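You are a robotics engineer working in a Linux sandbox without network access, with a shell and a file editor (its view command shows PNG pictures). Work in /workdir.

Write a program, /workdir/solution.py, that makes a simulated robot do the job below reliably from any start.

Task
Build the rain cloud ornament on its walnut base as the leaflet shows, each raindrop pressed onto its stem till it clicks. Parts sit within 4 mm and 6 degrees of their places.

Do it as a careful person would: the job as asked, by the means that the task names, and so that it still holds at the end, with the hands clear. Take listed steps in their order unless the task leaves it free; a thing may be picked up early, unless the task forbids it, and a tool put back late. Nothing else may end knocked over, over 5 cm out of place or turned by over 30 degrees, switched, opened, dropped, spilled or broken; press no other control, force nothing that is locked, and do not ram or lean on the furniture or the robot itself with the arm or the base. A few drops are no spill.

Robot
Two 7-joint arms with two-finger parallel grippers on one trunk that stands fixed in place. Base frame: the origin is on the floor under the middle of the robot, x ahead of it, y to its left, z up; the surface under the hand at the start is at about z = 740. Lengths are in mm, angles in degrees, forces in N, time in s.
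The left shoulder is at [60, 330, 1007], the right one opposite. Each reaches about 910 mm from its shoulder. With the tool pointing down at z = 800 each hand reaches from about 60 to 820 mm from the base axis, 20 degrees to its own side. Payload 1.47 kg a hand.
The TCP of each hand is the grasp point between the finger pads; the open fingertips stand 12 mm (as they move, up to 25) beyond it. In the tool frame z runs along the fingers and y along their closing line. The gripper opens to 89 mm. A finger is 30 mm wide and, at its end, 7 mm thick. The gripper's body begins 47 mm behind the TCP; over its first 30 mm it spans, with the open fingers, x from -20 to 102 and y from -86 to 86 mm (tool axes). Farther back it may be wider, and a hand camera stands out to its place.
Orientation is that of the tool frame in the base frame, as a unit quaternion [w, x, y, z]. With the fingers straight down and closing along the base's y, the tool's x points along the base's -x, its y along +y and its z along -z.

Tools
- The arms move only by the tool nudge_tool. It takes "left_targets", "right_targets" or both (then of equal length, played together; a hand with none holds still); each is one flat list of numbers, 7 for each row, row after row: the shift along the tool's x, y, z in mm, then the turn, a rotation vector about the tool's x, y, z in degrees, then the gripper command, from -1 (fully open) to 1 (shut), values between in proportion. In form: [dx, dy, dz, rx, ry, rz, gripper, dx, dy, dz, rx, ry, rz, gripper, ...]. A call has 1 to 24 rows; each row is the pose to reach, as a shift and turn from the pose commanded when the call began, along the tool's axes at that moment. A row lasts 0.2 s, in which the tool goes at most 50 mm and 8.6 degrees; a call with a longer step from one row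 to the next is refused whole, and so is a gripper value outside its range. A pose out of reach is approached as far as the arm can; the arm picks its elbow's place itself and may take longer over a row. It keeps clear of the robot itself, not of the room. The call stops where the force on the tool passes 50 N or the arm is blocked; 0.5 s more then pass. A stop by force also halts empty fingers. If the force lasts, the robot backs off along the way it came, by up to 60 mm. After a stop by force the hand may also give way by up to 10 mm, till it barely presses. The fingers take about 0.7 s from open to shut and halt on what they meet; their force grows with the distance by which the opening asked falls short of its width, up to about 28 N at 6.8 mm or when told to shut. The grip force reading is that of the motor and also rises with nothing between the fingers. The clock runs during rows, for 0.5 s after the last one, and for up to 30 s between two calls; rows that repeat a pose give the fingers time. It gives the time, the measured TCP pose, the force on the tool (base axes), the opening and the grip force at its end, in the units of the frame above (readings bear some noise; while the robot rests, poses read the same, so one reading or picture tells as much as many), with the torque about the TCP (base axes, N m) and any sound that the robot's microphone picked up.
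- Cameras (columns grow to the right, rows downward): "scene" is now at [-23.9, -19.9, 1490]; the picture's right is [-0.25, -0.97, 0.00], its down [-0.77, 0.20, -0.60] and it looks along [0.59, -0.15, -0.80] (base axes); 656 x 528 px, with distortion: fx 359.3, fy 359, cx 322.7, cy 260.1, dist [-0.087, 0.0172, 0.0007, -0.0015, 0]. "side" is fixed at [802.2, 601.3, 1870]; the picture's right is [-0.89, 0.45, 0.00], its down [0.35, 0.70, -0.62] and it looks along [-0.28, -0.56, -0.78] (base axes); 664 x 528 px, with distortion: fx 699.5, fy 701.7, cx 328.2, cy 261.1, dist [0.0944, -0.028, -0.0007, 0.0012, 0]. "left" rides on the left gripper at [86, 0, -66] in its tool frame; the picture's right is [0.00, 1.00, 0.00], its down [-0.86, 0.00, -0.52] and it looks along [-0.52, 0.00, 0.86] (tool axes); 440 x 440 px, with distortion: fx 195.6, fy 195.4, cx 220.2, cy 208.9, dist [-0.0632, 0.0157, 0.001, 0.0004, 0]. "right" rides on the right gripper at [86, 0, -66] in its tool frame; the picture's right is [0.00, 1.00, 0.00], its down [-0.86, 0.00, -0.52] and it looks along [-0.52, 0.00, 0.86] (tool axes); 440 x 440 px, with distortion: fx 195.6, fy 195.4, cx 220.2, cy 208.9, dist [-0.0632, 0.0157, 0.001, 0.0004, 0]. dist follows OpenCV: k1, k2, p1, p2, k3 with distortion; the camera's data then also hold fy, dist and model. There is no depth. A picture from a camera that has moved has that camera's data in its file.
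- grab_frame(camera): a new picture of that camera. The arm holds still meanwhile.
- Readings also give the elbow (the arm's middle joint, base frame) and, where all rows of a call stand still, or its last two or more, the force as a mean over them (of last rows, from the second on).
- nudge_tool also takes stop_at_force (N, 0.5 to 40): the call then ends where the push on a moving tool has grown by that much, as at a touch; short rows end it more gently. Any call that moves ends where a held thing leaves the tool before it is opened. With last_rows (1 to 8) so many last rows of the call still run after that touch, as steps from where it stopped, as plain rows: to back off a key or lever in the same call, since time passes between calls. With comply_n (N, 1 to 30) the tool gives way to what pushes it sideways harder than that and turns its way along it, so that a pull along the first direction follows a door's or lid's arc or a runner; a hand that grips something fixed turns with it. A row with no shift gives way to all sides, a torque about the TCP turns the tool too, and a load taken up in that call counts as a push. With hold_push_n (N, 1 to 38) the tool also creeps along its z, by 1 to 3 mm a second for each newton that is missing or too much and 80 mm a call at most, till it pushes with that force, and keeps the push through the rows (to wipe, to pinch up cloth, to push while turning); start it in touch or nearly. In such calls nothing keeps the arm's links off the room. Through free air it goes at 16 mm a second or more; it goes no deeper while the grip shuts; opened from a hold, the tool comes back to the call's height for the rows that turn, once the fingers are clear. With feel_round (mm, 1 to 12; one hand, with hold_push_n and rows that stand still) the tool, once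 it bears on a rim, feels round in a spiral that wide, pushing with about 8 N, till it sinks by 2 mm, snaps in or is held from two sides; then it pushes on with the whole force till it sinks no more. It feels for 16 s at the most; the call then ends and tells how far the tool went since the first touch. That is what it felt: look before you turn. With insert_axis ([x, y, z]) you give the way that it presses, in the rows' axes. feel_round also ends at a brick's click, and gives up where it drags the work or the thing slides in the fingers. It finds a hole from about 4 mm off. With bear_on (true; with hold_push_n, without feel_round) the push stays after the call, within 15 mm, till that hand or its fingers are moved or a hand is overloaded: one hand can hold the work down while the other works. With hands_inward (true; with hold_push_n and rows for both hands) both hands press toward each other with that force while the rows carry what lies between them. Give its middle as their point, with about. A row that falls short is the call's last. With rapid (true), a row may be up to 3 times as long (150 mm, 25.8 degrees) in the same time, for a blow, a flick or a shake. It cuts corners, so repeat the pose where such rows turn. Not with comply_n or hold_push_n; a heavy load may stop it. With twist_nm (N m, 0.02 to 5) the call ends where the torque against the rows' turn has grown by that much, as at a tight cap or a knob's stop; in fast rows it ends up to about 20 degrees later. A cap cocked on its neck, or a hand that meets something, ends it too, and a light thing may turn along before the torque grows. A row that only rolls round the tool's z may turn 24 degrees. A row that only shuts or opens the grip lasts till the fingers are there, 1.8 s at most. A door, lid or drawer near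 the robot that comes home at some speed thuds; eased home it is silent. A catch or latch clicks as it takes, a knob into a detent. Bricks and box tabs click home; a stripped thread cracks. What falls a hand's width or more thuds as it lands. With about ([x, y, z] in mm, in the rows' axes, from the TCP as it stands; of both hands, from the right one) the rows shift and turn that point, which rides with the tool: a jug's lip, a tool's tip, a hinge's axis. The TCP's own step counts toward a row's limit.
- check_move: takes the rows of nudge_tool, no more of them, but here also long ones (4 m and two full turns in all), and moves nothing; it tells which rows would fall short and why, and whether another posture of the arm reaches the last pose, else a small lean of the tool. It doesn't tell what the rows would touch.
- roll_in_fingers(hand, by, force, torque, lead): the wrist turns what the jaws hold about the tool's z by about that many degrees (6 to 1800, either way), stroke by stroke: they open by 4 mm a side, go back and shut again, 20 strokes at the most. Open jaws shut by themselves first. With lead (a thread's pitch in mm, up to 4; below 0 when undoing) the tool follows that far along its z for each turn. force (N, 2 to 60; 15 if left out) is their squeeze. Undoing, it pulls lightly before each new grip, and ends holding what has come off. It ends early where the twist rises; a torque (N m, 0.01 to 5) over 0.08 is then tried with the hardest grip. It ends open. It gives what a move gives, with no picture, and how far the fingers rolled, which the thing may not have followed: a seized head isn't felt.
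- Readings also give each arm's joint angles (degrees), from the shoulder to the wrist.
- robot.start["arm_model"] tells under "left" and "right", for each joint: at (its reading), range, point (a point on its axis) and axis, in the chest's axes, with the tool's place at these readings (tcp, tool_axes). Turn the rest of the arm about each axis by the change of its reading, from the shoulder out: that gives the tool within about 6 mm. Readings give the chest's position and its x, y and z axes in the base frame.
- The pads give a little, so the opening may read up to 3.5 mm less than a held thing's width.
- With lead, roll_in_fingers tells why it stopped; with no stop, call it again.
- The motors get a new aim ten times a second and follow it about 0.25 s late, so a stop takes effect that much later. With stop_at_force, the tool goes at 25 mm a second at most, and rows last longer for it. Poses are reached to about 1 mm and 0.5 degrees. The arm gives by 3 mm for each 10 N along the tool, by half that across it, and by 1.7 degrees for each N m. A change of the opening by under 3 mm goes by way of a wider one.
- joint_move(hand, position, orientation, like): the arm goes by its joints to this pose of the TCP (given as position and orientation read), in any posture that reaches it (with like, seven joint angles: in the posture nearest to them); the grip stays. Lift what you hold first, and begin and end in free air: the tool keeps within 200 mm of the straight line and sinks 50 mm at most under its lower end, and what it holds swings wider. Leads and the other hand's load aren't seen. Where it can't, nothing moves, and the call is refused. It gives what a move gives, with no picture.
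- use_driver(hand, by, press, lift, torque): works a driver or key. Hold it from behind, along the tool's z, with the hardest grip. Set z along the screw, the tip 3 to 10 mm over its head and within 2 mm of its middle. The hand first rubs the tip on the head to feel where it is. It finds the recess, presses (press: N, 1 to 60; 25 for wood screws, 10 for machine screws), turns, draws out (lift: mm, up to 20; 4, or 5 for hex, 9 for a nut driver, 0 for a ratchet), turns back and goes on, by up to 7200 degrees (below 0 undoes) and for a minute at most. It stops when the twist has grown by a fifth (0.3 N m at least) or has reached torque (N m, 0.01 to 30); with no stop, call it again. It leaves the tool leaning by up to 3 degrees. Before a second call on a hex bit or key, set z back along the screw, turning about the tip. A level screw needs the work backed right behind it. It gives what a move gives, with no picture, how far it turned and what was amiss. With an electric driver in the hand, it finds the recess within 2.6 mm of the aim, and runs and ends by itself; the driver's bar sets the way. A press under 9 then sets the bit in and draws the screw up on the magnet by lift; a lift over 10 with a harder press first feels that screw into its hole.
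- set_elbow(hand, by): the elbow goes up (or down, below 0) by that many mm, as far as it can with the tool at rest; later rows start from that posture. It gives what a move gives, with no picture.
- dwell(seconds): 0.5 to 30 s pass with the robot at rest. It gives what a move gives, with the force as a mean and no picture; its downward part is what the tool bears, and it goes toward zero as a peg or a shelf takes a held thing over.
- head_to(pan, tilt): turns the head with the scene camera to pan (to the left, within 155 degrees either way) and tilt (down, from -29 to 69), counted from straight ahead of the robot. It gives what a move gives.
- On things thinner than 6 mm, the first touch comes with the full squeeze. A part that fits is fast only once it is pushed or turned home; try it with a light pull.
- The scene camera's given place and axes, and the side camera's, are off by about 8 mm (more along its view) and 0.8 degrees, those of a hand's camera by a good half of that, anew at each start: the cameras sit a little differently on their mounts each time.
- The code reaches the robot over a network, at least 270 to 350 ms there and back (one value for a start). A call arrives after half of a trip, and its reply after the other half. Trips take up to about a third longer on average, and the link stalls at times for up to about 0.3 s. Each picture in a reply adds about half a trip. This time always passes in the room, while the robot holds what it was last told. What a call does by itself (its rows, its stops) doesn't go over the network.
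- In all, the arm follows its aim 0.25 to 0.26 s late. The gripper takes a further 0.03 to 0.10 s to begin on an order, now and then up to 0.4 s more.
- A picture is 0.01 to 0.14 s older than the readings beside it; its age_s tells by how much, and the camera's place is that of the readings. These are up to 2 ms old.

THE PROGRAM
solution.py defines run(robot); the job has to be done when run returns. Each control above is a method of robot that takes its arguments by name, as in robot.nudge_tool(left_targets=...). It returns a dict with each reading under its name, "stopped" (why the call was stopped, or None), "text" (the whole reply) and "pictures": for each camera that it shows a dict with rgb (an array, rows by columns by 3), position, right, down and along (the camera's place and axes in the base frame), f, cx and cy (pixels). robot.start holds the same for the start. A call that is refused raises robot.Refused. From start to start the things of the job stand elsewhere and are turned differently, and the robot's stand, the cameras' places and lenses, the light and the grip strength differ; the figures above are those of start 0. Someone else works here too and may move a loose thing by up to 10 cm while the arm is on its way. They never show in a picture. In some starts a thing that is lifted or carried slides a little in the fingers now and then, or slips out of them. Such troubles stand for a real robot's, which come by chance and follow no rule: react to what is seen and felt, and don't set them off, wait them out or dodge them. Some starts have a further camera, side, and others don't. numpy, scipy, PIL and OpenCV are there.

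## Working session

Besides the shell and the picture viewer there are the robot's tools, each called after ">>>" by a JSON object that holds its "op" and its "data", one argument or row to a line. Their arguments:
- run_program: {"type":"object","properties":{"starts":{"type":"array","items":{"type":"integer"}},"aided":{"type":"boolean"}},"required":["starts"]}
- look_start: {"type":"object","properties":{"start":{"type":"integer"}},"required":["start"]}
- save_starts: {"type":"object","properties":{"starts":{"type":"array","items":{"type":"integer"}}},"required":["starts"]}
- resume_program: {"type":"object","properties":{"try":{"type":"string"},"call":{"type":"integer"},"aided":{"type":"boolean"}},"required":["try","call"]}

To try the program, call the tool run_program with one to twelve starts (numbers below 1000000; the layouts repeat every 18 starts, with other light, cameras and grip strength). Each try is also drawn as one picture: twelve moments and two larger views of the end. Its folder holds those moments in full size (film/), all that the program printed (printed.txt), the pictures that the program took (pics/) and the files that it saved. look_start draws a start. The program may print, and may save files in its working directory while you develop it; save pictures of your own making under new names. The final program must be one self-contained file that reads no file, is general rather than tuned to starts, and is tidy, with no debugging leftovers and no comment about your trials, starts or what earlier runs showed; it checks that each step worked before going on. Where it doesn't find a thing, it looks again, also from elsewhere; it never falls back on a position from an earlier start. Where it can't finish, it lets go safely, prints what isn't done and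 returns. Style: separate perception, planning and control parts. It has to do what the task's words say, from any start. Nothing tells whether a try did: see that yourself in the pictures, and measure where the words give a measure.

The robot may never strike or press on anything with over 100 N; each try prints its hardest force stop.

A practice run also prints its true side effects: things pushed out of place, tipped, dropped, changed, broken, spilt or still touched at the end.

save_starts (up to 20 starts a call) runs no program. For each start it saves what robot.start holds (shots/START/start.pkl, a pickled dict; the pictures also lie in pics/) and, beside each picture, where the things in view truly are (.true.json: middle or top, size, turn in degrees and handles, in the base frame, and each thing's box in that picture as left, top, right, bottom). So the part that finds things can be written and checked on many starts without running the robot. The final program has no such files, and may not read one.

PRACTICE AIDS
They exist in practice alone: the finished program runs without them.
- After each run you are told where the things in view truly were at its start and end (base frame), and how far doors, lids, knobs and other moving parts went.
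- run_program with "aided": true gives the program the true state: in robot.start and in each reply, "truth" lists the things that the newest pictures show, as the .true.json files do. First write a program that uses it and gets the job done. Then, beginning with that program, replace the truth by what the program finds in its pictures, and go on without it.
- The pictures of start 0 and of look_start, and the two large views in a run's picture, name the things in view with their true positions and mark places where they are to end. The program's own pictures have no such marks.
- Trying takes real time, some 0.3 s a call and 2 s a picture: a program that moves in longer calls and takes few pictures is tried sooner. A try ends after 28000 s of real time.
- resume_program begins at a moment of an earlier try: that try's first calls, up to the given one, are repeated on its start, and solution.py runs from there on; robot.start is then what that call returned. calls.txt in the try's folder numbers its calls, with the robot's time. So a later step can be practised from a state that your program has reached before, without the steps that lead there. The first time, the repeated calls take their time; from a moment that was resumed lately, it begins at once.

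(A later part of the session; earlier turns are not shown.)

>>> {"op": "run_program", "data": {
  "starts": [0,1,2,3,6,7,8,10,11,13,14,15],
  "aided": true
}}

```text
start 0: the program ran to its end; ended at 786 s after 467 calls; force stops 0; side effects: none; picture: runs/009_start0/film.png
truly, at the start (base frame, mm): walnut base middle [422.0, -240.0, 753.0], turned -168.0 degrees; brass post middle [642.0, 110.0, 832.0], turned -90.0 degrees; brass post middle [642.0, -10.0, 832.0], turned -90.0 degrees; short stem middle [598.0, 90.0, 775.0], turned -90.0 degrees; long stem middle [642.0, 70.0, 795.0], turned -90.0 degrees; short stem middle [598.0, 50.0, 775.0], turned -90.0 degrees; long stem middle [642.0, 30.0, 795.0], turned -90.0 degrees; short stem middle [598.0, 10.0, 775.0], turned -90.0 degrees; white cloud middle [707.0, -408.0, 793.0], turned -86.0 degrees; small gray cloud middle [540.0, -410.0, 779.0], turned -90.0 degrees; sun middle [540.0, -500.0, 790.0], turned -90.0 degrees; raindrop middle [605.0, -239.0, 758.0], turned -68.0 degrees; raindrop middle [466.0, 200.0, 758.0], turned -175.0 degrees; raindrop middle [630.0, -181.0, 758.0], turned 31.0 degrees; raindrop middle [494.0, 98.0, 758.0], turned -146.0 degrees; raindrop middle [503.0, -86.0, 758.0], turned 9.0 degrees
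truly, at the end (base frame, mm): walnut base middle [420.0, -240.0, 753.0], turned -168.0 degrees; brass post middle [313.0, -262.0, 835.0], turned -18.0 degrees; brass post middle [528.0, -217.0, 835.0], turned -3.0 degrees; short stem middle [420.0, -240.0, 778.0], turned -153.0 degrees; long stem middle [385.0, -247.0, 798.0], turned -46.0 degrees; short stem middle [491.0, -225.0, 778.0], turned -108.0 degrees; long stem middle [456.0, -232.0, 798.0], turned -115.0 degrees; short stem middle [350.0, -254.0, 778.0], turned 131.0 degrees; white cloud middle [421.0, -239.0, 956.0], turned 12.0 degrees; small gray cloud middle [480.0, -227.0, 1002.0], turned -168.0 degrees; sun middle [362.0, -252.0, 1013.0], turned -168.0 degrees; raindrop middle [385.0, -247.0, 857.0], turned -94.0 degrees; raindrop middle [456.0, -232.0, 857.0], turned 137.0 degrees; raindrop middle [350.0, -254.0, 817.0], turned 27.0 degrees; raindrop middle [420.0, -240.0, 817.0], turned 138.0 degrees; raindrop middle [491.0, -225.0, 817.0], turned 5.0 degrees
short stem at +72 mm: the short stem didn't go in
short stem at +72 mm: the short stem didn't go in
raindrop at -36 mm: the raindrop is no longer where it was
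The ornament is built.
t 785.8 cpu 29

start 1: the program ran to its end; ended at 690 s after 384 calls; force stops 0; side effects: none; picture: runs/009_start1/film.png
truly, at the start (base frame, mm): walnut base middle [585.0, -260.0, 753.0], turned -90.0 degrees; brass post middle [642.0, 60.0, 832.0], turned -90.0 degrees; brass post middle [642.0, -60.0, 832.0], turned -90.0 degrees; short stem middle [598.0, 40.0, 775.0], turned -90.0 degrees; long stem middle [642.0, 20.0, 795.0], turned -90.0 degrees; short stem middle [598.0, 0.0, 775.0], turned -90.0 degrees; long stem middle [642.0, -20.0, 795.0], turned -90.0 degrees; short stem middle [598.0, -40.0, 775.0], turned -90.0 degrees; white cloud middle [671.0, -351.0, 793.0], turned -86.0 degrees; small gray cloud middle [540.0, -460.0, 779.0], turned -90.0 degrees; sun middle [540.0, -550.0, 790.0], turned -90.0 degrees; raindrop middle [382.0, -30.0, 758.0], turned 172.0 degrees; raindrop middle [515.0, -77.0, 758.0], turned 115.0 degrees; raindrop middle [380.0, -278.0, 758.0], turned -170.0 degrees; raindrop middle [707.0, -13.0, 758.0], turned -55.0 degrees; raindrop middle [699.0, -179.0, 758.0], turned 164.0 degrees
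truly, at the end (base frame, mm): walnut base middle [583.0, -262.0, 753.0], turned -90.0 degrees; brass post middle [583.0, -372.0, 835.0], turned -90.0 degrees; brass post middle [582.0, -152.0, 835.0], turned -123.0 degrees; short stem middle [583.0, -334.0, 778.0], turned -165.0 degrees; long stem middle [582.0, -226.0, 798.0], turned -60.0 degrees; short stem middle [583.0, -190.0, 778.0], turned -105.0 degrees; long stem middle [583.0, -298.0, 798.0], turned -120.0 degrees; short stem middle [583.0, -262.0, 778.0], turned -104.0 degrees; white cloud middle [582.0, -262.0, 956.0], turned 90.0 degrees; small gray cloud middle [582.0, -201.0, 1002.0], turned -90.0 degrees; sun middle [582.0, -322.0, 1013.0], turned -90.0 degrees; raindrop middle [583.0, -262.0, 817.0], turned 129.0 degrees; raindrop middle [583.0, -190.0, 817.0], turned 102.0 degrees; raindrop middle [582.0, -226.0, 857.0], turned -139.0 degrees; raindrop middle [583.0, -298.0, 857.0], turned -144.0 degrees; raindrop middle [583.0, -334.0, 817.0], turned -151.0 degrees
post at -110 mm: the fingers met something on the way to the post
post at -110 mm: the fingers met something on the way to the post
The ornament is built.
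t 690.3 cpu 29

start 2: the program ran to its end; ended at 508 s after 291 calls; force stops 0; side effects: none; picture: runs/009_start2/film.png
truly, at the start (base frame, mm): walnut base middle [581.0, -189.0, 753.0], turned -92.0 degrees; brass post middle [642.0, 110.0, 832.0], turned -90.0 degrees; brass post middle [642.0, -10.0, 832.0], turned -90.0 degrees; short stem middle [598.0, 90.0, 775.0], turned -90.0 degrees; long stem middle [642.0, 70.0, 795.0], turned -90.0 degrees; short stem middle [598.0, 50.0, 775.0], turned -90.0 degrees; long stem middle [642.0, 30.0, 795.0], turned -90.0 degrees; short stem middle [598.0, 10.0, 775.0], turned -90.0 degrees; white cloud middle [721.0, -431.0, 793.0], turned -95.0 degrees; small gray cloud middle [540.0, -410.0, 779.0], turned -90.0 degrees; sun middle [540.0, -500.0, 790.0], turned -90.0 degrees; raindrop middle [680.0, -74.0, 758.0], turned 48.0 degrees; raindrop middle [525.0, 88.0, 758.0], turned -23.0 degrees; raindrop middle [363.0, -98.0, 758.0], turned -77.0 degrees; raindrop middle [424.0, -130.0, 758.0], turned -19.0 degrees; raindrop middle [397.0, -320.0, 758.0], turned 35.0 degrees
truly, at the end (base frame, mm): walnut base middle [581.0, -189.0, 753.0], turned -92.0 degrees; brass post middle [642.0, 110.0, 832.0], turned -90.0 degrees; brass post middle [642.0, -9.0, 832.0], turned -92.0 degrees; short stem middle [582.0, -188.0, 778.0], turned -126.0 degrees; long stem middle [583.0, -153.0, 798.0], turned -62.0 degrees; short stem middle [584.0, -116.0, 778.0], turned -107.0 degrees; long stem middle [580.0, -225.0, 798.0], turned -127.0 degrees; short stem middle [579.0, -260.0, 778.0], turned -62.0 degrees; white cloud middle [721.0, -431.0, 793.0], turned -95.0 degrees; small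 gray cloud middle [540.0, -410.0, 779.0], turned -90.0 degrees; sun middle [540.0, -500.0, 790.0], turned -90.0 degrees; raindrop middle [580.0, -225.0, 857.0], turned 47.0 degrees; raindrop middle [579.0, -260.0, 817.0], turned -55.0 degrees; raindrop middle [584.0, -116.0, 817.0], turned -90.0 degrees; raindrop middle [582.0, -188.0, 817.0], turned -38.0 degrees; raindrop middle [583.0, -153.0, 857.0], turned 65.0 degrees
post at -110 mm: the fingers met something on the way to the post
post at -110 mm: the fingers met something on the way to the post
post at -110 mm: the fingers met something on the way to the post
Giving up: post at -110 mm failed 3 times
Not done: post at -110 mm; post at +110 mm; white cloud at +0 mm; sun at +62 mm; gray cloud at -62 mm
t 508.0 cpu 26

start 3: the program ran to its end; ended at 686 s after 396 calls; force stops 0; side effects: none; picture: runs/009_start3/film.png
truly, at the start (base frame, mm): walnut base middle [579.0, -186.0, 753.0], turned 86.0 degrees; brass post middle [642.0, 110.0, 832.0], turned -90.0 degrees; brass post middle [642.0, -10.0, 832.0], turned -90.0 degrees; short stem middle [598.0, 90.0, 775.0], turned -90.0 degrees; long stem middle [642.0, 70.0, 795.0], turned -90.0 degrees; short stem middle [598.0, 50.0, 775.0], turned -90.0 degrees; long stem middle [642.0, 30.0, 795.0], turned -90.0 degrees; short stem middle [598.0, 10.0, 775.0], turned -90.0 degrees; white cloud middle [728.0, -444.0, 793.0], turned -62.0 degrees; small gray cloud middle [540.0, -410.0, 779.0], turned -90.0 degrees; sun middle [540.0, -500.0, 790.0], turned -90.0 degrees; raindrop middle [527.0, 66.0, 758.0], turned 56.0 degrees; raindrop middle [447.0, -204.0, 758.0], turned 116.0 degrees; raindrop middle [476.0, -155.0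, 758.0], turned 71.0 degrees; raindrop middle [482.0, 199.0, 758.0], turned 16.0 degrees; raindrop middle [417.0, -395.0, 758.0], turned 148.0 degrees
truly, at the end (base frame, mm): walnut base middle [579.0, -186.0, 753.0], turned 86.0 degrees; brass post middle [587.0, -77.0, 835.0], turned -80.0 degrees; brass post middle [570.0, -296.0, 835.0], turned -109.0 degrees; short stem middle [579.0, -186.0, 778.0], turned -110.0 degrees; long stem middle [576.0, -222.0, 798.0], turned -65.0 degrees; short stem middle [574.0, -258.0, 778.0], turned -124.0 degrees; long stem middle [582.0, -150.0, 798.0], turned -128.0 degrees; short stem middle [585.0, -115.0, 778.0], turned -105.0 degrees; white cloud middle [578.0, -186.0, 956.0], turned 86.0 degrees; small gray cloud middle [573.0, -246.0, 1002.0], turned 86.0 degrees; sun middle [583.0, -126.0, 1013.0], turned 86.0 degrees; raindrop middle [574.0, -258.0, 817.0], turned 21.0 degrees; raindrop middle [582.0, -150.0, 857.0], turned 103.0 degrees; raindrop middle [579.0, -186.0, 817.0], turned 67.0 degrees; raindrop middle [585.0, -115.0, 817.0], turned -32.0 degrees; raindrop middle [576.0, -222.0, 857.0], turned 177.0 degrees
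raindrop at +0 mm: the raindrop is no longer where it was
The ornament is built.
t 685.6 cpu 29

start 6: the program ran to its end; ended at 697 s after 402 calls; force stops 0; side effects: none; picture: runs/009_start6/film.png
truly, at the start (base frame, mm): walnut base middle [474.0, -213.0, 753.0], turned 0.0 degrees; brass post middle [642.0, 110.0, 832.0], turned -90.0 degrees; brass post middle [642.0, -10.0, 832.0], turned -90.0 degrees; short stem middle [598.0, 90.0, 775.0], turned -90.0 degrees; long stem middle [642.0, 70.0, 795.0], turned -90.0 degrees; short stem middle [598.0, 50.0, 775.0], turned -90.0 degrees; long stem middle [642.0, 30.0, 795.0], turned -90.0 degrees; short stem middle [598.0, 10.0, 775.0], turned -90.0 degrees; white cloud middle [733.0, -433.0, 793.0], turned -116.0 degrees; small gray cloud middle [540.0, -410.0, 779.0], turned -90.0 degrees; sun middle [540.0, -500.0, 790.0], turned -90.0 degrees; raindrop middle [375.0, 60.0, 758.0], turned 98.0 degrees; raindrop middle [704.0, -71.0, 758.0], turned -173.0 degrees; raindrop middle [665.0, -213.0, 758.0], turned -95.0 degrees; raindrop middle [631.0, -102.0, 758.0], turned 144.0 degrees; raindrop middle [460.0, 8.0, 758.0], turned 80.0 degrees
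truly, at the end (base frame, mm): walnut base middle [470.0, -212.0, 753.0], turned 0.0 degrees; brass post middle [361.0, -21.0, 827.0], turned 46.0 degrees; brass post middle [360.0, -212.0, 835.0], turned -31.0 degrees; short stem middle [398.0, -212.0, 778.0], turned -166.0 degrees; long stem middle [506.0, -212.0, 798.0], turned -146.0 degrees; short stem middle [470.0, -212.0, 778.0], turned -124.0 degrees; long stem middle [434.0, -212.0, 798.0], turned -120.0 degrees; short stem middle [542.0, -212.0, 778.0], turned -169.0 degrees; white cloud middle [733.0, -433.0, 793.0], turned -116.0 degrees; small gray cloud middle [540.0, -410.0, 779.0], turned -90.0 degrees; sun middle [540.0, -500.0, 790.0], turned -90.0 degrees; raindrop middle [398.0, -212.0, 817.0], turned 67.0 degrees; raindrop middle [506.0, -212.0, 857.0], turned 173.0 degrees; raindrop middle [470.0, -212.0, 817.0], turned -91.0 degrees; raindrop middle [434.0, -212.0, 857.0], turned 113.0 degrees; raindrop middle [542.0, -212.0, 817.0], turned 51.0 degrees
post at -110 mm: the fingers met something on the way to the post
post at +110 mm: the post didn't go in
post at +110 mm: the post didn't go in
post at +110 mm: the post didn't go in
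Giving up: post at +110 mm failed 3 times
Not done: post at +110 mm; white cloud at +0 mm; sun at +62 mm; gray cloud at -62 mm
t 697.3 cpu 27

start 7: the program ran to its end; ended at 682 s after 382 calls; force stops 0; side effects: none; picture: runs/009_start7/film.png
truly, at the start (base frame, mm): walnut base middle [606.0, -183.0, 753.0], turned -91.0 degrees; brass post middle [642.0, 110.0, 832.0], turned -90.0 degrees; brass post middle [642.0, -10.0, 832.0], turned -90.0 degrees; short stem middle [598.0, 90.0, 775.0], turned -90.0 degrees; long stem middle [642.0, 70.0, 795.0], turned -90.0 degrees; short stem middle [598.0, 50.0, 775.0], turned -90.0 degrees; long stem middle [642.0, 30.0, 795.0], turned -90.0 degrees; short stem middle [598.0, 10.0, 775.0], turned -90.0 degrees; white cloud middle [692.0, -432.0, 793.0], turned -90.0 degrees; small gray cloud middle [540.0, -410.0, 779.0], turned -90.0 degrees; sun middle [540.0, -500.0, 790.0], turned -90.0 degrees; raindrop middle [326.0, -143.0, 758.0], turned -133.0 degrees; raindrop middle [716.0, -133.0, 758.0], turned 165.0 degrees; raindrop middle [747.0, 181.0, 758.0], turned -100.0 degrees; raindrop middle [419.0, 25.0, 758.0], turned 10.0 degrees; raindrop middle [481.0, 78.0, 758.0], turned 133.0 degrees
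truly, at the end (base frame, mm): walnut base middle [604.0, -183.0, 753.0], turned -91.0 degrees; brass post middle [603.0, -292.0, 835.0], turned -91.0 degrees; brass post middle [605.0, -72.0, 835.0], turned -105.0 degrees; short stem middle [604.0, -183.0, 778.0], turned -120.0 degrees; long stem middle [605.0, -147.0, 798.0], turned -62.0 degrees; short stem middle [605.0, -110.0, 778.0], turned -106.0 degrees; long stem middle [604.0, -218.0, 798.0], turned -125.0 degrees; short stem middle [604.0, -254.0, 778.0], turned -106.0 degrees; white cloud middle [604.0, -182.0, 956.0], turned 90.0 degrees; small gray cloud middle [604.0, -122.0, 1002.0], turned -91.0 degrees; sun middle [603.0, -243.0, 1013.0], turned -90.0 degrees; raindrop middle [605.0, -147.0, 857.0], turned -132.0 degrees; raindrop middle [604.0, -254.0, 817.0], turned 135.0 degrees; raindrop middle [604.0, -218.0, 857.0], turned -104.0 degrees; raindrop middle [605.0, -110.0, 817.0], turned -22.0 degrees; raindrop middle [604.0, -183.0, 817.0], turned 102.0 degrees
post at -110 mm: the fingers met something on the way to the post
The ornament is built.
t 681.9 cpu 30

start 8: the program ran to its end; ended at 479 s after 264 calls; force stops 0; side effects: rc drop4 is still touched; picture: runs/009_start8/film.png
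truly, at the start (base frame, mm): walnut base middle [590.0, -200.0, 753.0], turned -86.0 degrees; brass post middle [642.0, 110.0, 832.0], turned -90.0 degrees; brass post middle [642.0, -10.0, 832.0], turned -90.0 degrees; short stem middle [598.0, 90.0, 775.0], turned -90.0 degrees; long stem middle [642.0, 70.0, 795.0], turned -90.0 degrees; short stem middle [598.0, 50.0, 775.0], turned -90.0 degrees; long stem middle [642.0, 30.0, 795.0], turned -90.0 degrees; short stem middle [598.0, 10.0, 775.0], turned -90.0 degrees; white cloud middle [703.0, -427.0, 793.0], turned -99.0 degrees; small gray cloud middle [540.0, -410.0, 779.0], turned -90.0 degrees; sun middle [540.0, -500.0, 790.0], turned -90.0 degrees; raindrop middle [336.0, 12.0, 758.0], turned 145.0 degrees; raindrop middle [388.0, -81.0, 758.0], turned -47.0 degrees; raindrop middle [468.0, 102.0, 758.0], turned 151.0 degrees; raindrop middle [677.0, 177.0, 758.0], turned 152.0 degrees; raindrop middle [477.0, -176.0, 758.0], turned -167.0 degrees
truly, at the end (base frame, mm): walnut base middle [590.0, -201.0, 753.0], turned -86.0 degrees; brass post middle [642.0, 110.0, 832.0], turned -90.0 degrees; brass post middle [642.0, -10.0, 832.0], turned -90.0 degrees; short stem middle [590.0, -201.0, 778.0], turned -118.0 degrees; long stem middle [588.0, -165.0, 798.0], turned -57.0 degrees; short stem middle [586.0, -129.0, 778.0], turned -102.0 degrees; long stem middle [590.0, -237.0, 770.0], turned -153.0 degrees; short stem middle [595.0, -273.0, 778.0], turned -120.0 degrees; white cloud middle [703.0, -427.0, 793.0], turned -99.0 degrees; small gray cloud middle [540.0, -410.0, 779.0], turned -90.0 degrees; sun middle [540.0, -500.0, 790.0], turned -90.0 degrees; raindrop middle [586.0, -129.0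, 817.0], turned 120.0 degrees; raindrop middle [595.0, -273.0, 817.0], turned -76.0 degrees; raindrop middle [590.0, -201.0, 817.0], turned 125.0 degrees; raindrop middle [593.0, -234.0, 885.0], turned -115.0 degrees; raindrop middle [588.0, -165.0, 857.0], turned -176.0 degrees
raindrop at +36 mm: there is no free way for the hand
raindrop at +36 mm: there is no free way for the hand
raindrop at +36 mm: the raindrop didn't click
Giving up: raindrop at +36 mm failed 3 times
Clearing the right hand: the raindrop can't be brought to its place as it is held
Not done: raindrop at +36 mm; post at -110 mm; post at +110 mm; white cloud at +0 mm; sun at +62 mm; gray cloud at -62 mm
t 478.7 cpu 26

start 10: the program ran to its end; ended at 470 s after 250 calls; force stops 0; side effects: none; picture: runs/009_start10/film.png
truly, at the start (base frame, mm): walnut base middle [417.0, -348.0, 753.0], turned -86.0 degrees; brass post middle [692.0, 60.0, 832.0], turned -90.0 degrees; brass post middle [692.0, -60.0, 832.0], turned -90.0 degrees; short stem middle [648.0, 40.0, 775.0], turned -90.0 degrees; long stem middle [692.0, 20.0, 795.0], turned -90.0 degrees; short stem middle [648.0, 0.0, 775.0], turned -90.0 degrees; long stem middle [692.0, -20.0, 795.0], turned -90.0 degrees; short stem middle [648.0, -40.0, 775.0], turned -90.0 degrees; white cloud middle [675.0, -339.0, 793.0], turned -89.0 degrees; small gray cloud middle [590.0, -460.0, 779.0], turned -90.0 degrees; sun middle [590.0, -550.0, 790.0], turned -90.0 degrees; raindrop middle [548.0, -125.0, 758.0], turned -175.0 degrees; raindrop middle [763.0, -176.0, 758.0], turned 64.0 degrees; raindrop middle [729.0, 86.0, 758.0], turned -38.0 degrees; raindrop middle [778.0, -36.0, 758.0], turned -52.0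 degrees; raindrop middle [548.0, 18.0, 758.0], turned 106.0 degrees
truly, at the end (base frame, mm): walnut base middle [417.0, -349.0, 753.0], turned -86.0 degrees; brass post middle [692.0, 60.0, 832.0], turned -90.0 degrees; brass post middle [692.0, -60.0, 832.0], turned -90.0 degrees; short stem middle [412.0, -277.0, 778.0], turned 154.0 degrees; long stem middle [414.0, -313.0, 798.0], turned -54.0 degrees; short stem middle [417.0, -349.0, 778.0], turned 138.0 degrees; long stem middle [420.0, -384.0, 798.0], turned -130.0 degrees; short stem middle [423.0, -421.0, 778.0], turned -26.0 degrees; white cloud middle [675.0, -339.0, 793.0], turned -89.0 degrees; small gray cloud middle [590.0, -460.0, 779.0], turned -90.0 degrees; sun middle [590.0, -550.0, 790.0], turned -90.0 degrees; raindrop middle [412.0, -277.0, 817.0], turned 160.0 degrees; raindrop middle [423.0, -421.0, 817.0], turned 111.0 degrees; raindrop middle [360.0, 21.0, 758.0], turned -71.0 degrees; raindrop middle [742.0, -80.0, 750.0], turned 61.0 degrees; raindrop middle [417.0, -349.0, 817.0], turned 64.0 degrees
raindrop at -36 mm: the raindrop slipped out of the fingers
raindrop at -36 mm: the fingers met something on the way to the raindrop
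raindrop at -36 mm: there is no free way for the hand
Giving up: raindrop at -36 mm failed 3 times
Not done: raindrop at -36 mm; raindrop at +36 mm; post at -110 mm; post at +110 mm; white cloud at +0 mm; sun at +62 mm; gray cloud at -62 mm
t 470.2 cpu 24

start 11: the program ran to its end; ended at 709 s after 377 calls; force stops 0; side effects: none; picture: runs/009_start11/film.png
truly, at the start (base frame, mm): walnut base middle [538.0, -144.0, 753.0], turned -4.0 degrees; brass post middle [692.0, 110.0, 832.0], turned -90.0 degrees; brass post middle [692.0, -10.0, 832.0], turned -90.0 degrees; short stem middle [648.0, 90.0, 775.0], turned -90.0 degrees; long stem middle [692.0, 70.0, 795.0], turned -90.0 degrees; short stem middle [648.0, 50.0, 775.0], turned -90.0 degrees; long stem middle [692.0, 30.0, 795.0], turned -90.0 degrees; short stem middle [648.0, 10.0, 775.0], turned -90.0 degrees; white cloud middle [720.0, -415.0, 793.0], turned -66.0 degrees; small gray cloud middle [590.0, -410.0, 779.0], turned -90.0 degrees; sun middle [590.0, -500.0, 790.0], turned -90.0 degrees; raindrop middle [536.0, 144.0, 758.0], turned -12.0 degrees; raindrop middle [757.0, -147.0, 758.0], turned -122.0 degrees; raindrop middle [750.0, 145.0, 758.0], turned -160.0 degrees; raindrop middle [558.0, 63.0, 758.0], turned 125.0 degrees; raindrop middle [544.0, -424.0, 758.0], turned -43.0 degrees
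truly, at the end (base frame, mm): walnut base middle [537.0, -144.0, 753.0], turned -4.0 degrees; brass post middle [427.0, -136.0, 835.0], turned -128.0 degrees; brass post middle [647.0, -151.0, 835.0], turned -80.0 degrees; short stem middle [609.0, -148.0, 778.0], turned -109.0 degrees; long stem middle [501.0, -141.0, 798.0], turned -63.0 degrees; short stem middle [465.0, -139.0, 778.0], turned -108.0 degrees; long stem middle [573.0, -146.0, 798.0], turned -154.0 degrees; short stem middle [537.0, -143.0, 778.0], turned -151.0 degrees; white cloud middle [537.0, -144.0, 956.0], turned -4.0 degrees; small gray cloud middle [477.0, -140.0, 1002.0], turned -4.0 degrees; sun middle [598.0, -148.0, 1013.0], turned -4.0 degrees; raindrop middle [465.0, -139.0, 817.0], turned -2.0 degrees; raindrop middle [609.0, -148.0, 817.0], turned -155.0 degrees; raindrop middle [573.0, -146.0, 857.0], turned 121.0 degrees; raindrop middle [537.0, -143.0, 817.0], turned 119.0 degrees; raindrop middle [501.0, -141.0, 857.0], turned -46.0 degrees
post at -110 mm: the fingers met something on the way to the post
post at -110 mm: the fingers met something on the way to the post
The ornament is built.
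t 709.0 cpu 30

start 13: the program ran to its end; ended at 246 s after 114 calls; force stops 2, the hardest at 50 N; side effects: none; picture: runs/009_start13/film.png
truly, at the start (base frame, mm): walnut base middle [580.0, -204.0, 753.0], turned -90.0 degrees; brass post middle [642.0, 110.0, 832.0], turned -90.0 degrees; brass post middle [642.0, -10.0, 832.0], turned -90.0 degrees; short stem middle [598.0, 90.0, 775.0], turned -90.0 degrees; long stem middle [642.0, 70.0, 795.0], turned -90.0 degrees; short stem middle [598.0, 50.0, 775.0], turned -90.0 degrees; long stem middle [642.0, 30.0, 795.0], turned -90.0 degrees; short stem middle [598.0, 10.0, 775.0], turned -90.0 degrees; white cloud middle [720.0, -402.0, 793.0], turned -102.0 degrees; small gray cloud middle [540.0, -410.0, 779.0], turned -90.0 degrees; sun middle [540.0, -500.0, 790.0], turned -90.0 degrees; raindrop middle [710.0, 95.0, 758.0], turned 130.0 degrees; raindrop middle [715.0, -64.0, 758.0], turned -39.0 degrees; raindrop middle [545.0, 138.0, 758.0], turned 22.0 degrees; raindrop middle [394.0, 66.0, 758.0], turned 97.0 degrees; raindrop middle [432.0, -394.0, 758.0], turned 118.0 degrees
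truly, at the end (base frame, mm): walnut base middle [578.0, -204.0, 753.0], turned -89.0 degrees; brass post middle [642.0, 110.0, 832.0], turned -90.0 degrees; brass post middle [642.0, -10.0, 832.0], turned -90.0 degrees; short stem middle [577.0, -132.0, 778.0], turned -135.0 degrees; long stem middle [642.0, 70.0, 795.0], turned -90.0 degrees; short stem middle [526.0, 7.0, 744.0], turned -61.0 degrees; long stem middle [642.0, 30.0, 795.0], turned -90.0 degrees; short stem middle [578.0, -204.0, 778.0], turned -104.0 degrees; white cloud middle [720.0, -402.0, 793.0], turned -102.0 degrees; small gray cloud middle [540.0, -410.0, 779.0], turned -90.0 degrees; sun middle [540.0, -500.0, 790.0], turned -90.0 degrees; raindrop middle [710.0, 95.0, 758.0], turned 130.0 degrees; raindrop middle [715.0, -64.0, 758.0], turned -39.0 degrees; raindrop middle [545.0, 138.0, 758.0], turned 22.0 degrees; raindrop middle [394.0, 66.0, 758.0], turned 97.0 degrees; raindrop middle [432.0, -394.0, 758.0], turned 118.0 degrees
short stem at -72 mm: the short stem slipped out of the fingers
short stem at +72 mm: the left arm fell short: stopped in row 9 (left hand): the force on the tool passed its limit at 50 N (the readings are from after the stop); the commanded pose is now the measured one
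short stem at +72 mm: the left arm fell short: out of reach
short stem at +72 mm: the left arm fell short: stopped in row 2 (left hand): the force on the tool passed its limit at 50 N (the readings are from after the stop); the commanded pose is now the measured one
Giving up: short stem at +72 mm failed 3 times
Not done: short stem at +72 mm; long stem at -36 mm; long stem at +36 mm; raindrop at +0 mm; raindrop at -72 mm; raindrop at +72 mm; raindrop at -36 mm; raindrop at +36 mm; post at -110 mm; post at +110 mm; white cloud at +0 mm; sun at +62 mm; gray cloud at -62 mm
t 245.7 cpu 21

start 14: the program ran to its end; ended at 633 s after 389 calls; force stops 0; side effects: none; picture: runs/009_start14/film.png
truly, at the start (base frame, mm): walnut base middle [570.0, -223.0, 753.0], turned -89.0 degrees; brass post middle [642.0, 60.0, 832.0], turned -90.0 degrees; brass post middle [642.0, -60.0, 832.0], turned -90.0 degrees; short stem middle [598.0, 40.0, 775.0], turned -90.0 degrees; long stem middle [642.0, 20.0, 795.0], turned -90.0 degrees; short stem middle [598.0, 0.0, 775.0], turned -90.0 degrees; long stem middle [642.0, -20.0, 795.0], turned -90.0 degrees; short stem middle [598.0, -40.0, 775.0], turned -90.0 degrees; white cloud middle [678.0, -417.0, 793.0], turned -90.0 degrees; small gray cloud middle [540.0, -460.0, 779.0], turned -90.0 degrees; sun middle [540.0, -550.0, 790.0], turned -90.0 degrees; raindrop middle [515.0, 135.0, 758.0], turned 175.0 degrees; raindrop middle [365.0, -8.0, 758.0], turned -49.0 degrees; raindrop middle [452.0, -38.0, 758.0], turned 21.0 degrees; raindrop middle [406.0, -177.0, 758.0], turned -158.0 degrees; raindrop middle [504.0, 52.0, 758.0], turned 150.0 degrees
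truly, at the end (base frame, mm): walnut base middle [570.0, -223.0, 753.0], turned -88.0 degrees; brass post middle [642.0, 60.0, 832.0], turned -90.0 degrees; brass post middle [642.0, -60.0, 832.0], turned -90.0 degrees; short stem middle [570.0, -223.0, 778.0], turned -116.0 degrees; long stem middle [569.0, -187.0, 798.0], turned -119.0 degrees; short stem middle [568.0, -151.0, 778.0], turned 171.0 degrees; long stem middle [571.0, -259.0, 798.0], turned -119.0 degrees; short stem middle [561.0, -318.0, 770.0], turned -24.0 degrees; white cloud middle [678.0, -417.0, 793.0], turned -90.0 degrees; small gray cloud middle [540.0, -460.0, 779.0], turned -90.0 degrees; sun middle [540.0, -550.0, 790.0], turned -90.0 degrees; raindrop middle [515.0, 135.0, 758.0], turned 175.0 degrees; raindrop middle [495.0, -155.0, 750.0], turned 136.0 degrees; raindrop middle [568.0, -151.0, 817.0], turned -5.0 degrees; raindrop middle [359.0, -20.0, 758.0], turned -115.0 degrees; raindrop middle [570.0, -223.0, 817.0], turned 118.0 degrees
short stem at -72 mm: the short stem didn't go in
short stem at +72 mm: the short stem didn't go in
long stem at -36 mm: the long stem didn't go in
raindrop at +72 mm: the raindrop slipped out of the fingers
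raindrop at +72 mm: the raindrop didn't click
raindrop at +72 mm: the raindrop didn't click
Giving up: raindrop at +72 mm failed 3 times
Not done: raindrop at +72 mm; raindrop at -36 mm; raindrop at +36 mm; post at -110 mm; post at +110 mm; white cloud at +0 mm; sun at +62 mm; gray cloud at -62 mm
t 632.6 cpu 22

start 15: the program ran to its end; ended at 540 s after 334 calls; force stops 0; side effects: rc drop5 is still touched; picture: runs/009_start15/film.png
truly, at the start (base frame, mm): walnut base middle [584.0, -214.0, 753.0], turned -92.0 degrees; brass post middle [642.0, 110.0, 832.0], turned -90.0 degrees; brass post middle [642.0, -10.0, 832.0], turned -90.0 degrees; short stem middle [598.0, 90.0, 775.0], turned -90.0 degrees; long stem middle [642.0, 70.0, 795.0], turned -90.0 degrees; short stem middle [598.0, 50.0, 775.0], turned -90.0 degrees; long stem middle [642.0, 30.0, 795.0], turned -90.0 degrees; short stem middle [598.0, 10.0, 775.0], turned -90.0 degrees; white cloud middle [765.0, -406.0, 793.0], turned -78.0 degrees; small gray cloud middle [540.0, -410.0, 779.0], turned -90.0 degrees; sun middle [540.0, -500.0, 790.0], turned -90.0 degrees; raindrop middle [354.0, -176.0, 758.0], turned -152.0 degrees; raindrop middle [450.0, 89.0, 758.0], turned 29.0 degrees; raindrop middle [483.0, -118.0, 758.0], turned 174.0 degrees; raindrop middle [450.0, -348.0, 758.0], turned -29.0 degrees; raindrop middle [462.0, -6.0, 758.0], turned 157.0 degrees
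truly, at the end (base frame, mm): walnut base middle [584.0, -214.0, 753.0], turned -92.0 degrees; brass post middle [642.0, 110.0, 832.0], turned -90.0 degrees; brass post middle [642.0, -10.0, 832.0], turned -90.0 degrees; short stem middle [581.0, -286.0, 778.0], turned -126.0 degrees; long stem middle [585.0, -178.0, 798.0], turned -60.0 degrees; short stem middle [573.0, -168.0, 770.0], turned 140.0 degrees; long stem middle [597.0, -207.0, 770.0], turned 162.0 degrees; short stem middle [584.0, -214.0, 778.0], turned -103.0 degrees; white cloud middle [765.0, -406.0, 793.0], turned -78.0 degrees; small gray cloud middle [540.0, -410.0, 779.0], turned -90.0 degrees; sun middle [540.0, -500.0, 790.0], turned -90.0 degrees; raindrop middle [354.0, -176.0, 758.0], turned -152.0 degrees; raindrop middle [584.0, -214.0, 817.0], turned -3.0 degrees; raindrop middle [483.0, -118.0, 758.0], turned 174.0 degrees; raindrop middle [450.0, -348.0, 758.0], turned -29.0 degrees; raindrop middle [585.0, -141.0, 841.0], turned -40.0 degrees
short stem at -72 mm: the short stem didn't go in
long stem at +36 mm: the long stem didn't go in
raindrop at -72 mm: the raindrop didn't click
raindrop at -72 mm: the raindrop didn't click
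raindrop at -72 mm: the raindrop didn't click
Giving up: raindrop at -72 mm failed 3 times
Clearing the right hand: the raindrop can't be brought to its place as it is held
Not done: raindrop at -72 mm; raindrop at +72 mm; raindrop at -36 mm; raindrop at +36 mm; post at -110 mm; post at +110 mm; white cloud at +0 mm; sun at +62 mm; gray cloud at -62 mm
t 539.7 cpu 21
```

```bash
cd /workdir && ls && wc -l src/*.py footer.py && ls runs | tail -20 && ls runs/009_start2 | head && cat mk.sh
```

```text
ba0.py
cal.pkl
cam0.py
dev.py
ed.py
ex2.py
ex_head.py
fit0.py
footer.py
lib0.py
mk.sh
mock.py
mont.py
pics
runs
shots
solution.py
src
start0
t1.py
t2.py
t3.py
t4.py
t5.py
t6.py
t7.py
t8.py
  336 src/p0_kit.py
  509 src/p1_see.py
  322 src/p2_plan.py
  137 src/p3_act.py
  333 src/p4_job.py
   76 footer.py
 1713 total
007_start17
007_start3
007_start4
007_start5
007_start7
007_start9
008_start0
008_start5
009_start0
009_start1
009_start10
009_start11
009_start13
009_start14
009_start15
009_start2
009_start3
009_start6
009_start7
009_start8
calls.txt
film
film.png
pics
printed.txt
solution.py
#!/bin/sh
# mk.sh [extra.py] : dev build; mk.sh final : clean build
cd /workdir
if [ "$1" = final ]; then cat src/p*.py > solution.py; else cat src/p*.py footer.py $1 > solution.py; fi
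python -c "import ast;ast.parse(open('solution.py').read())"; wc -l solution.py
```

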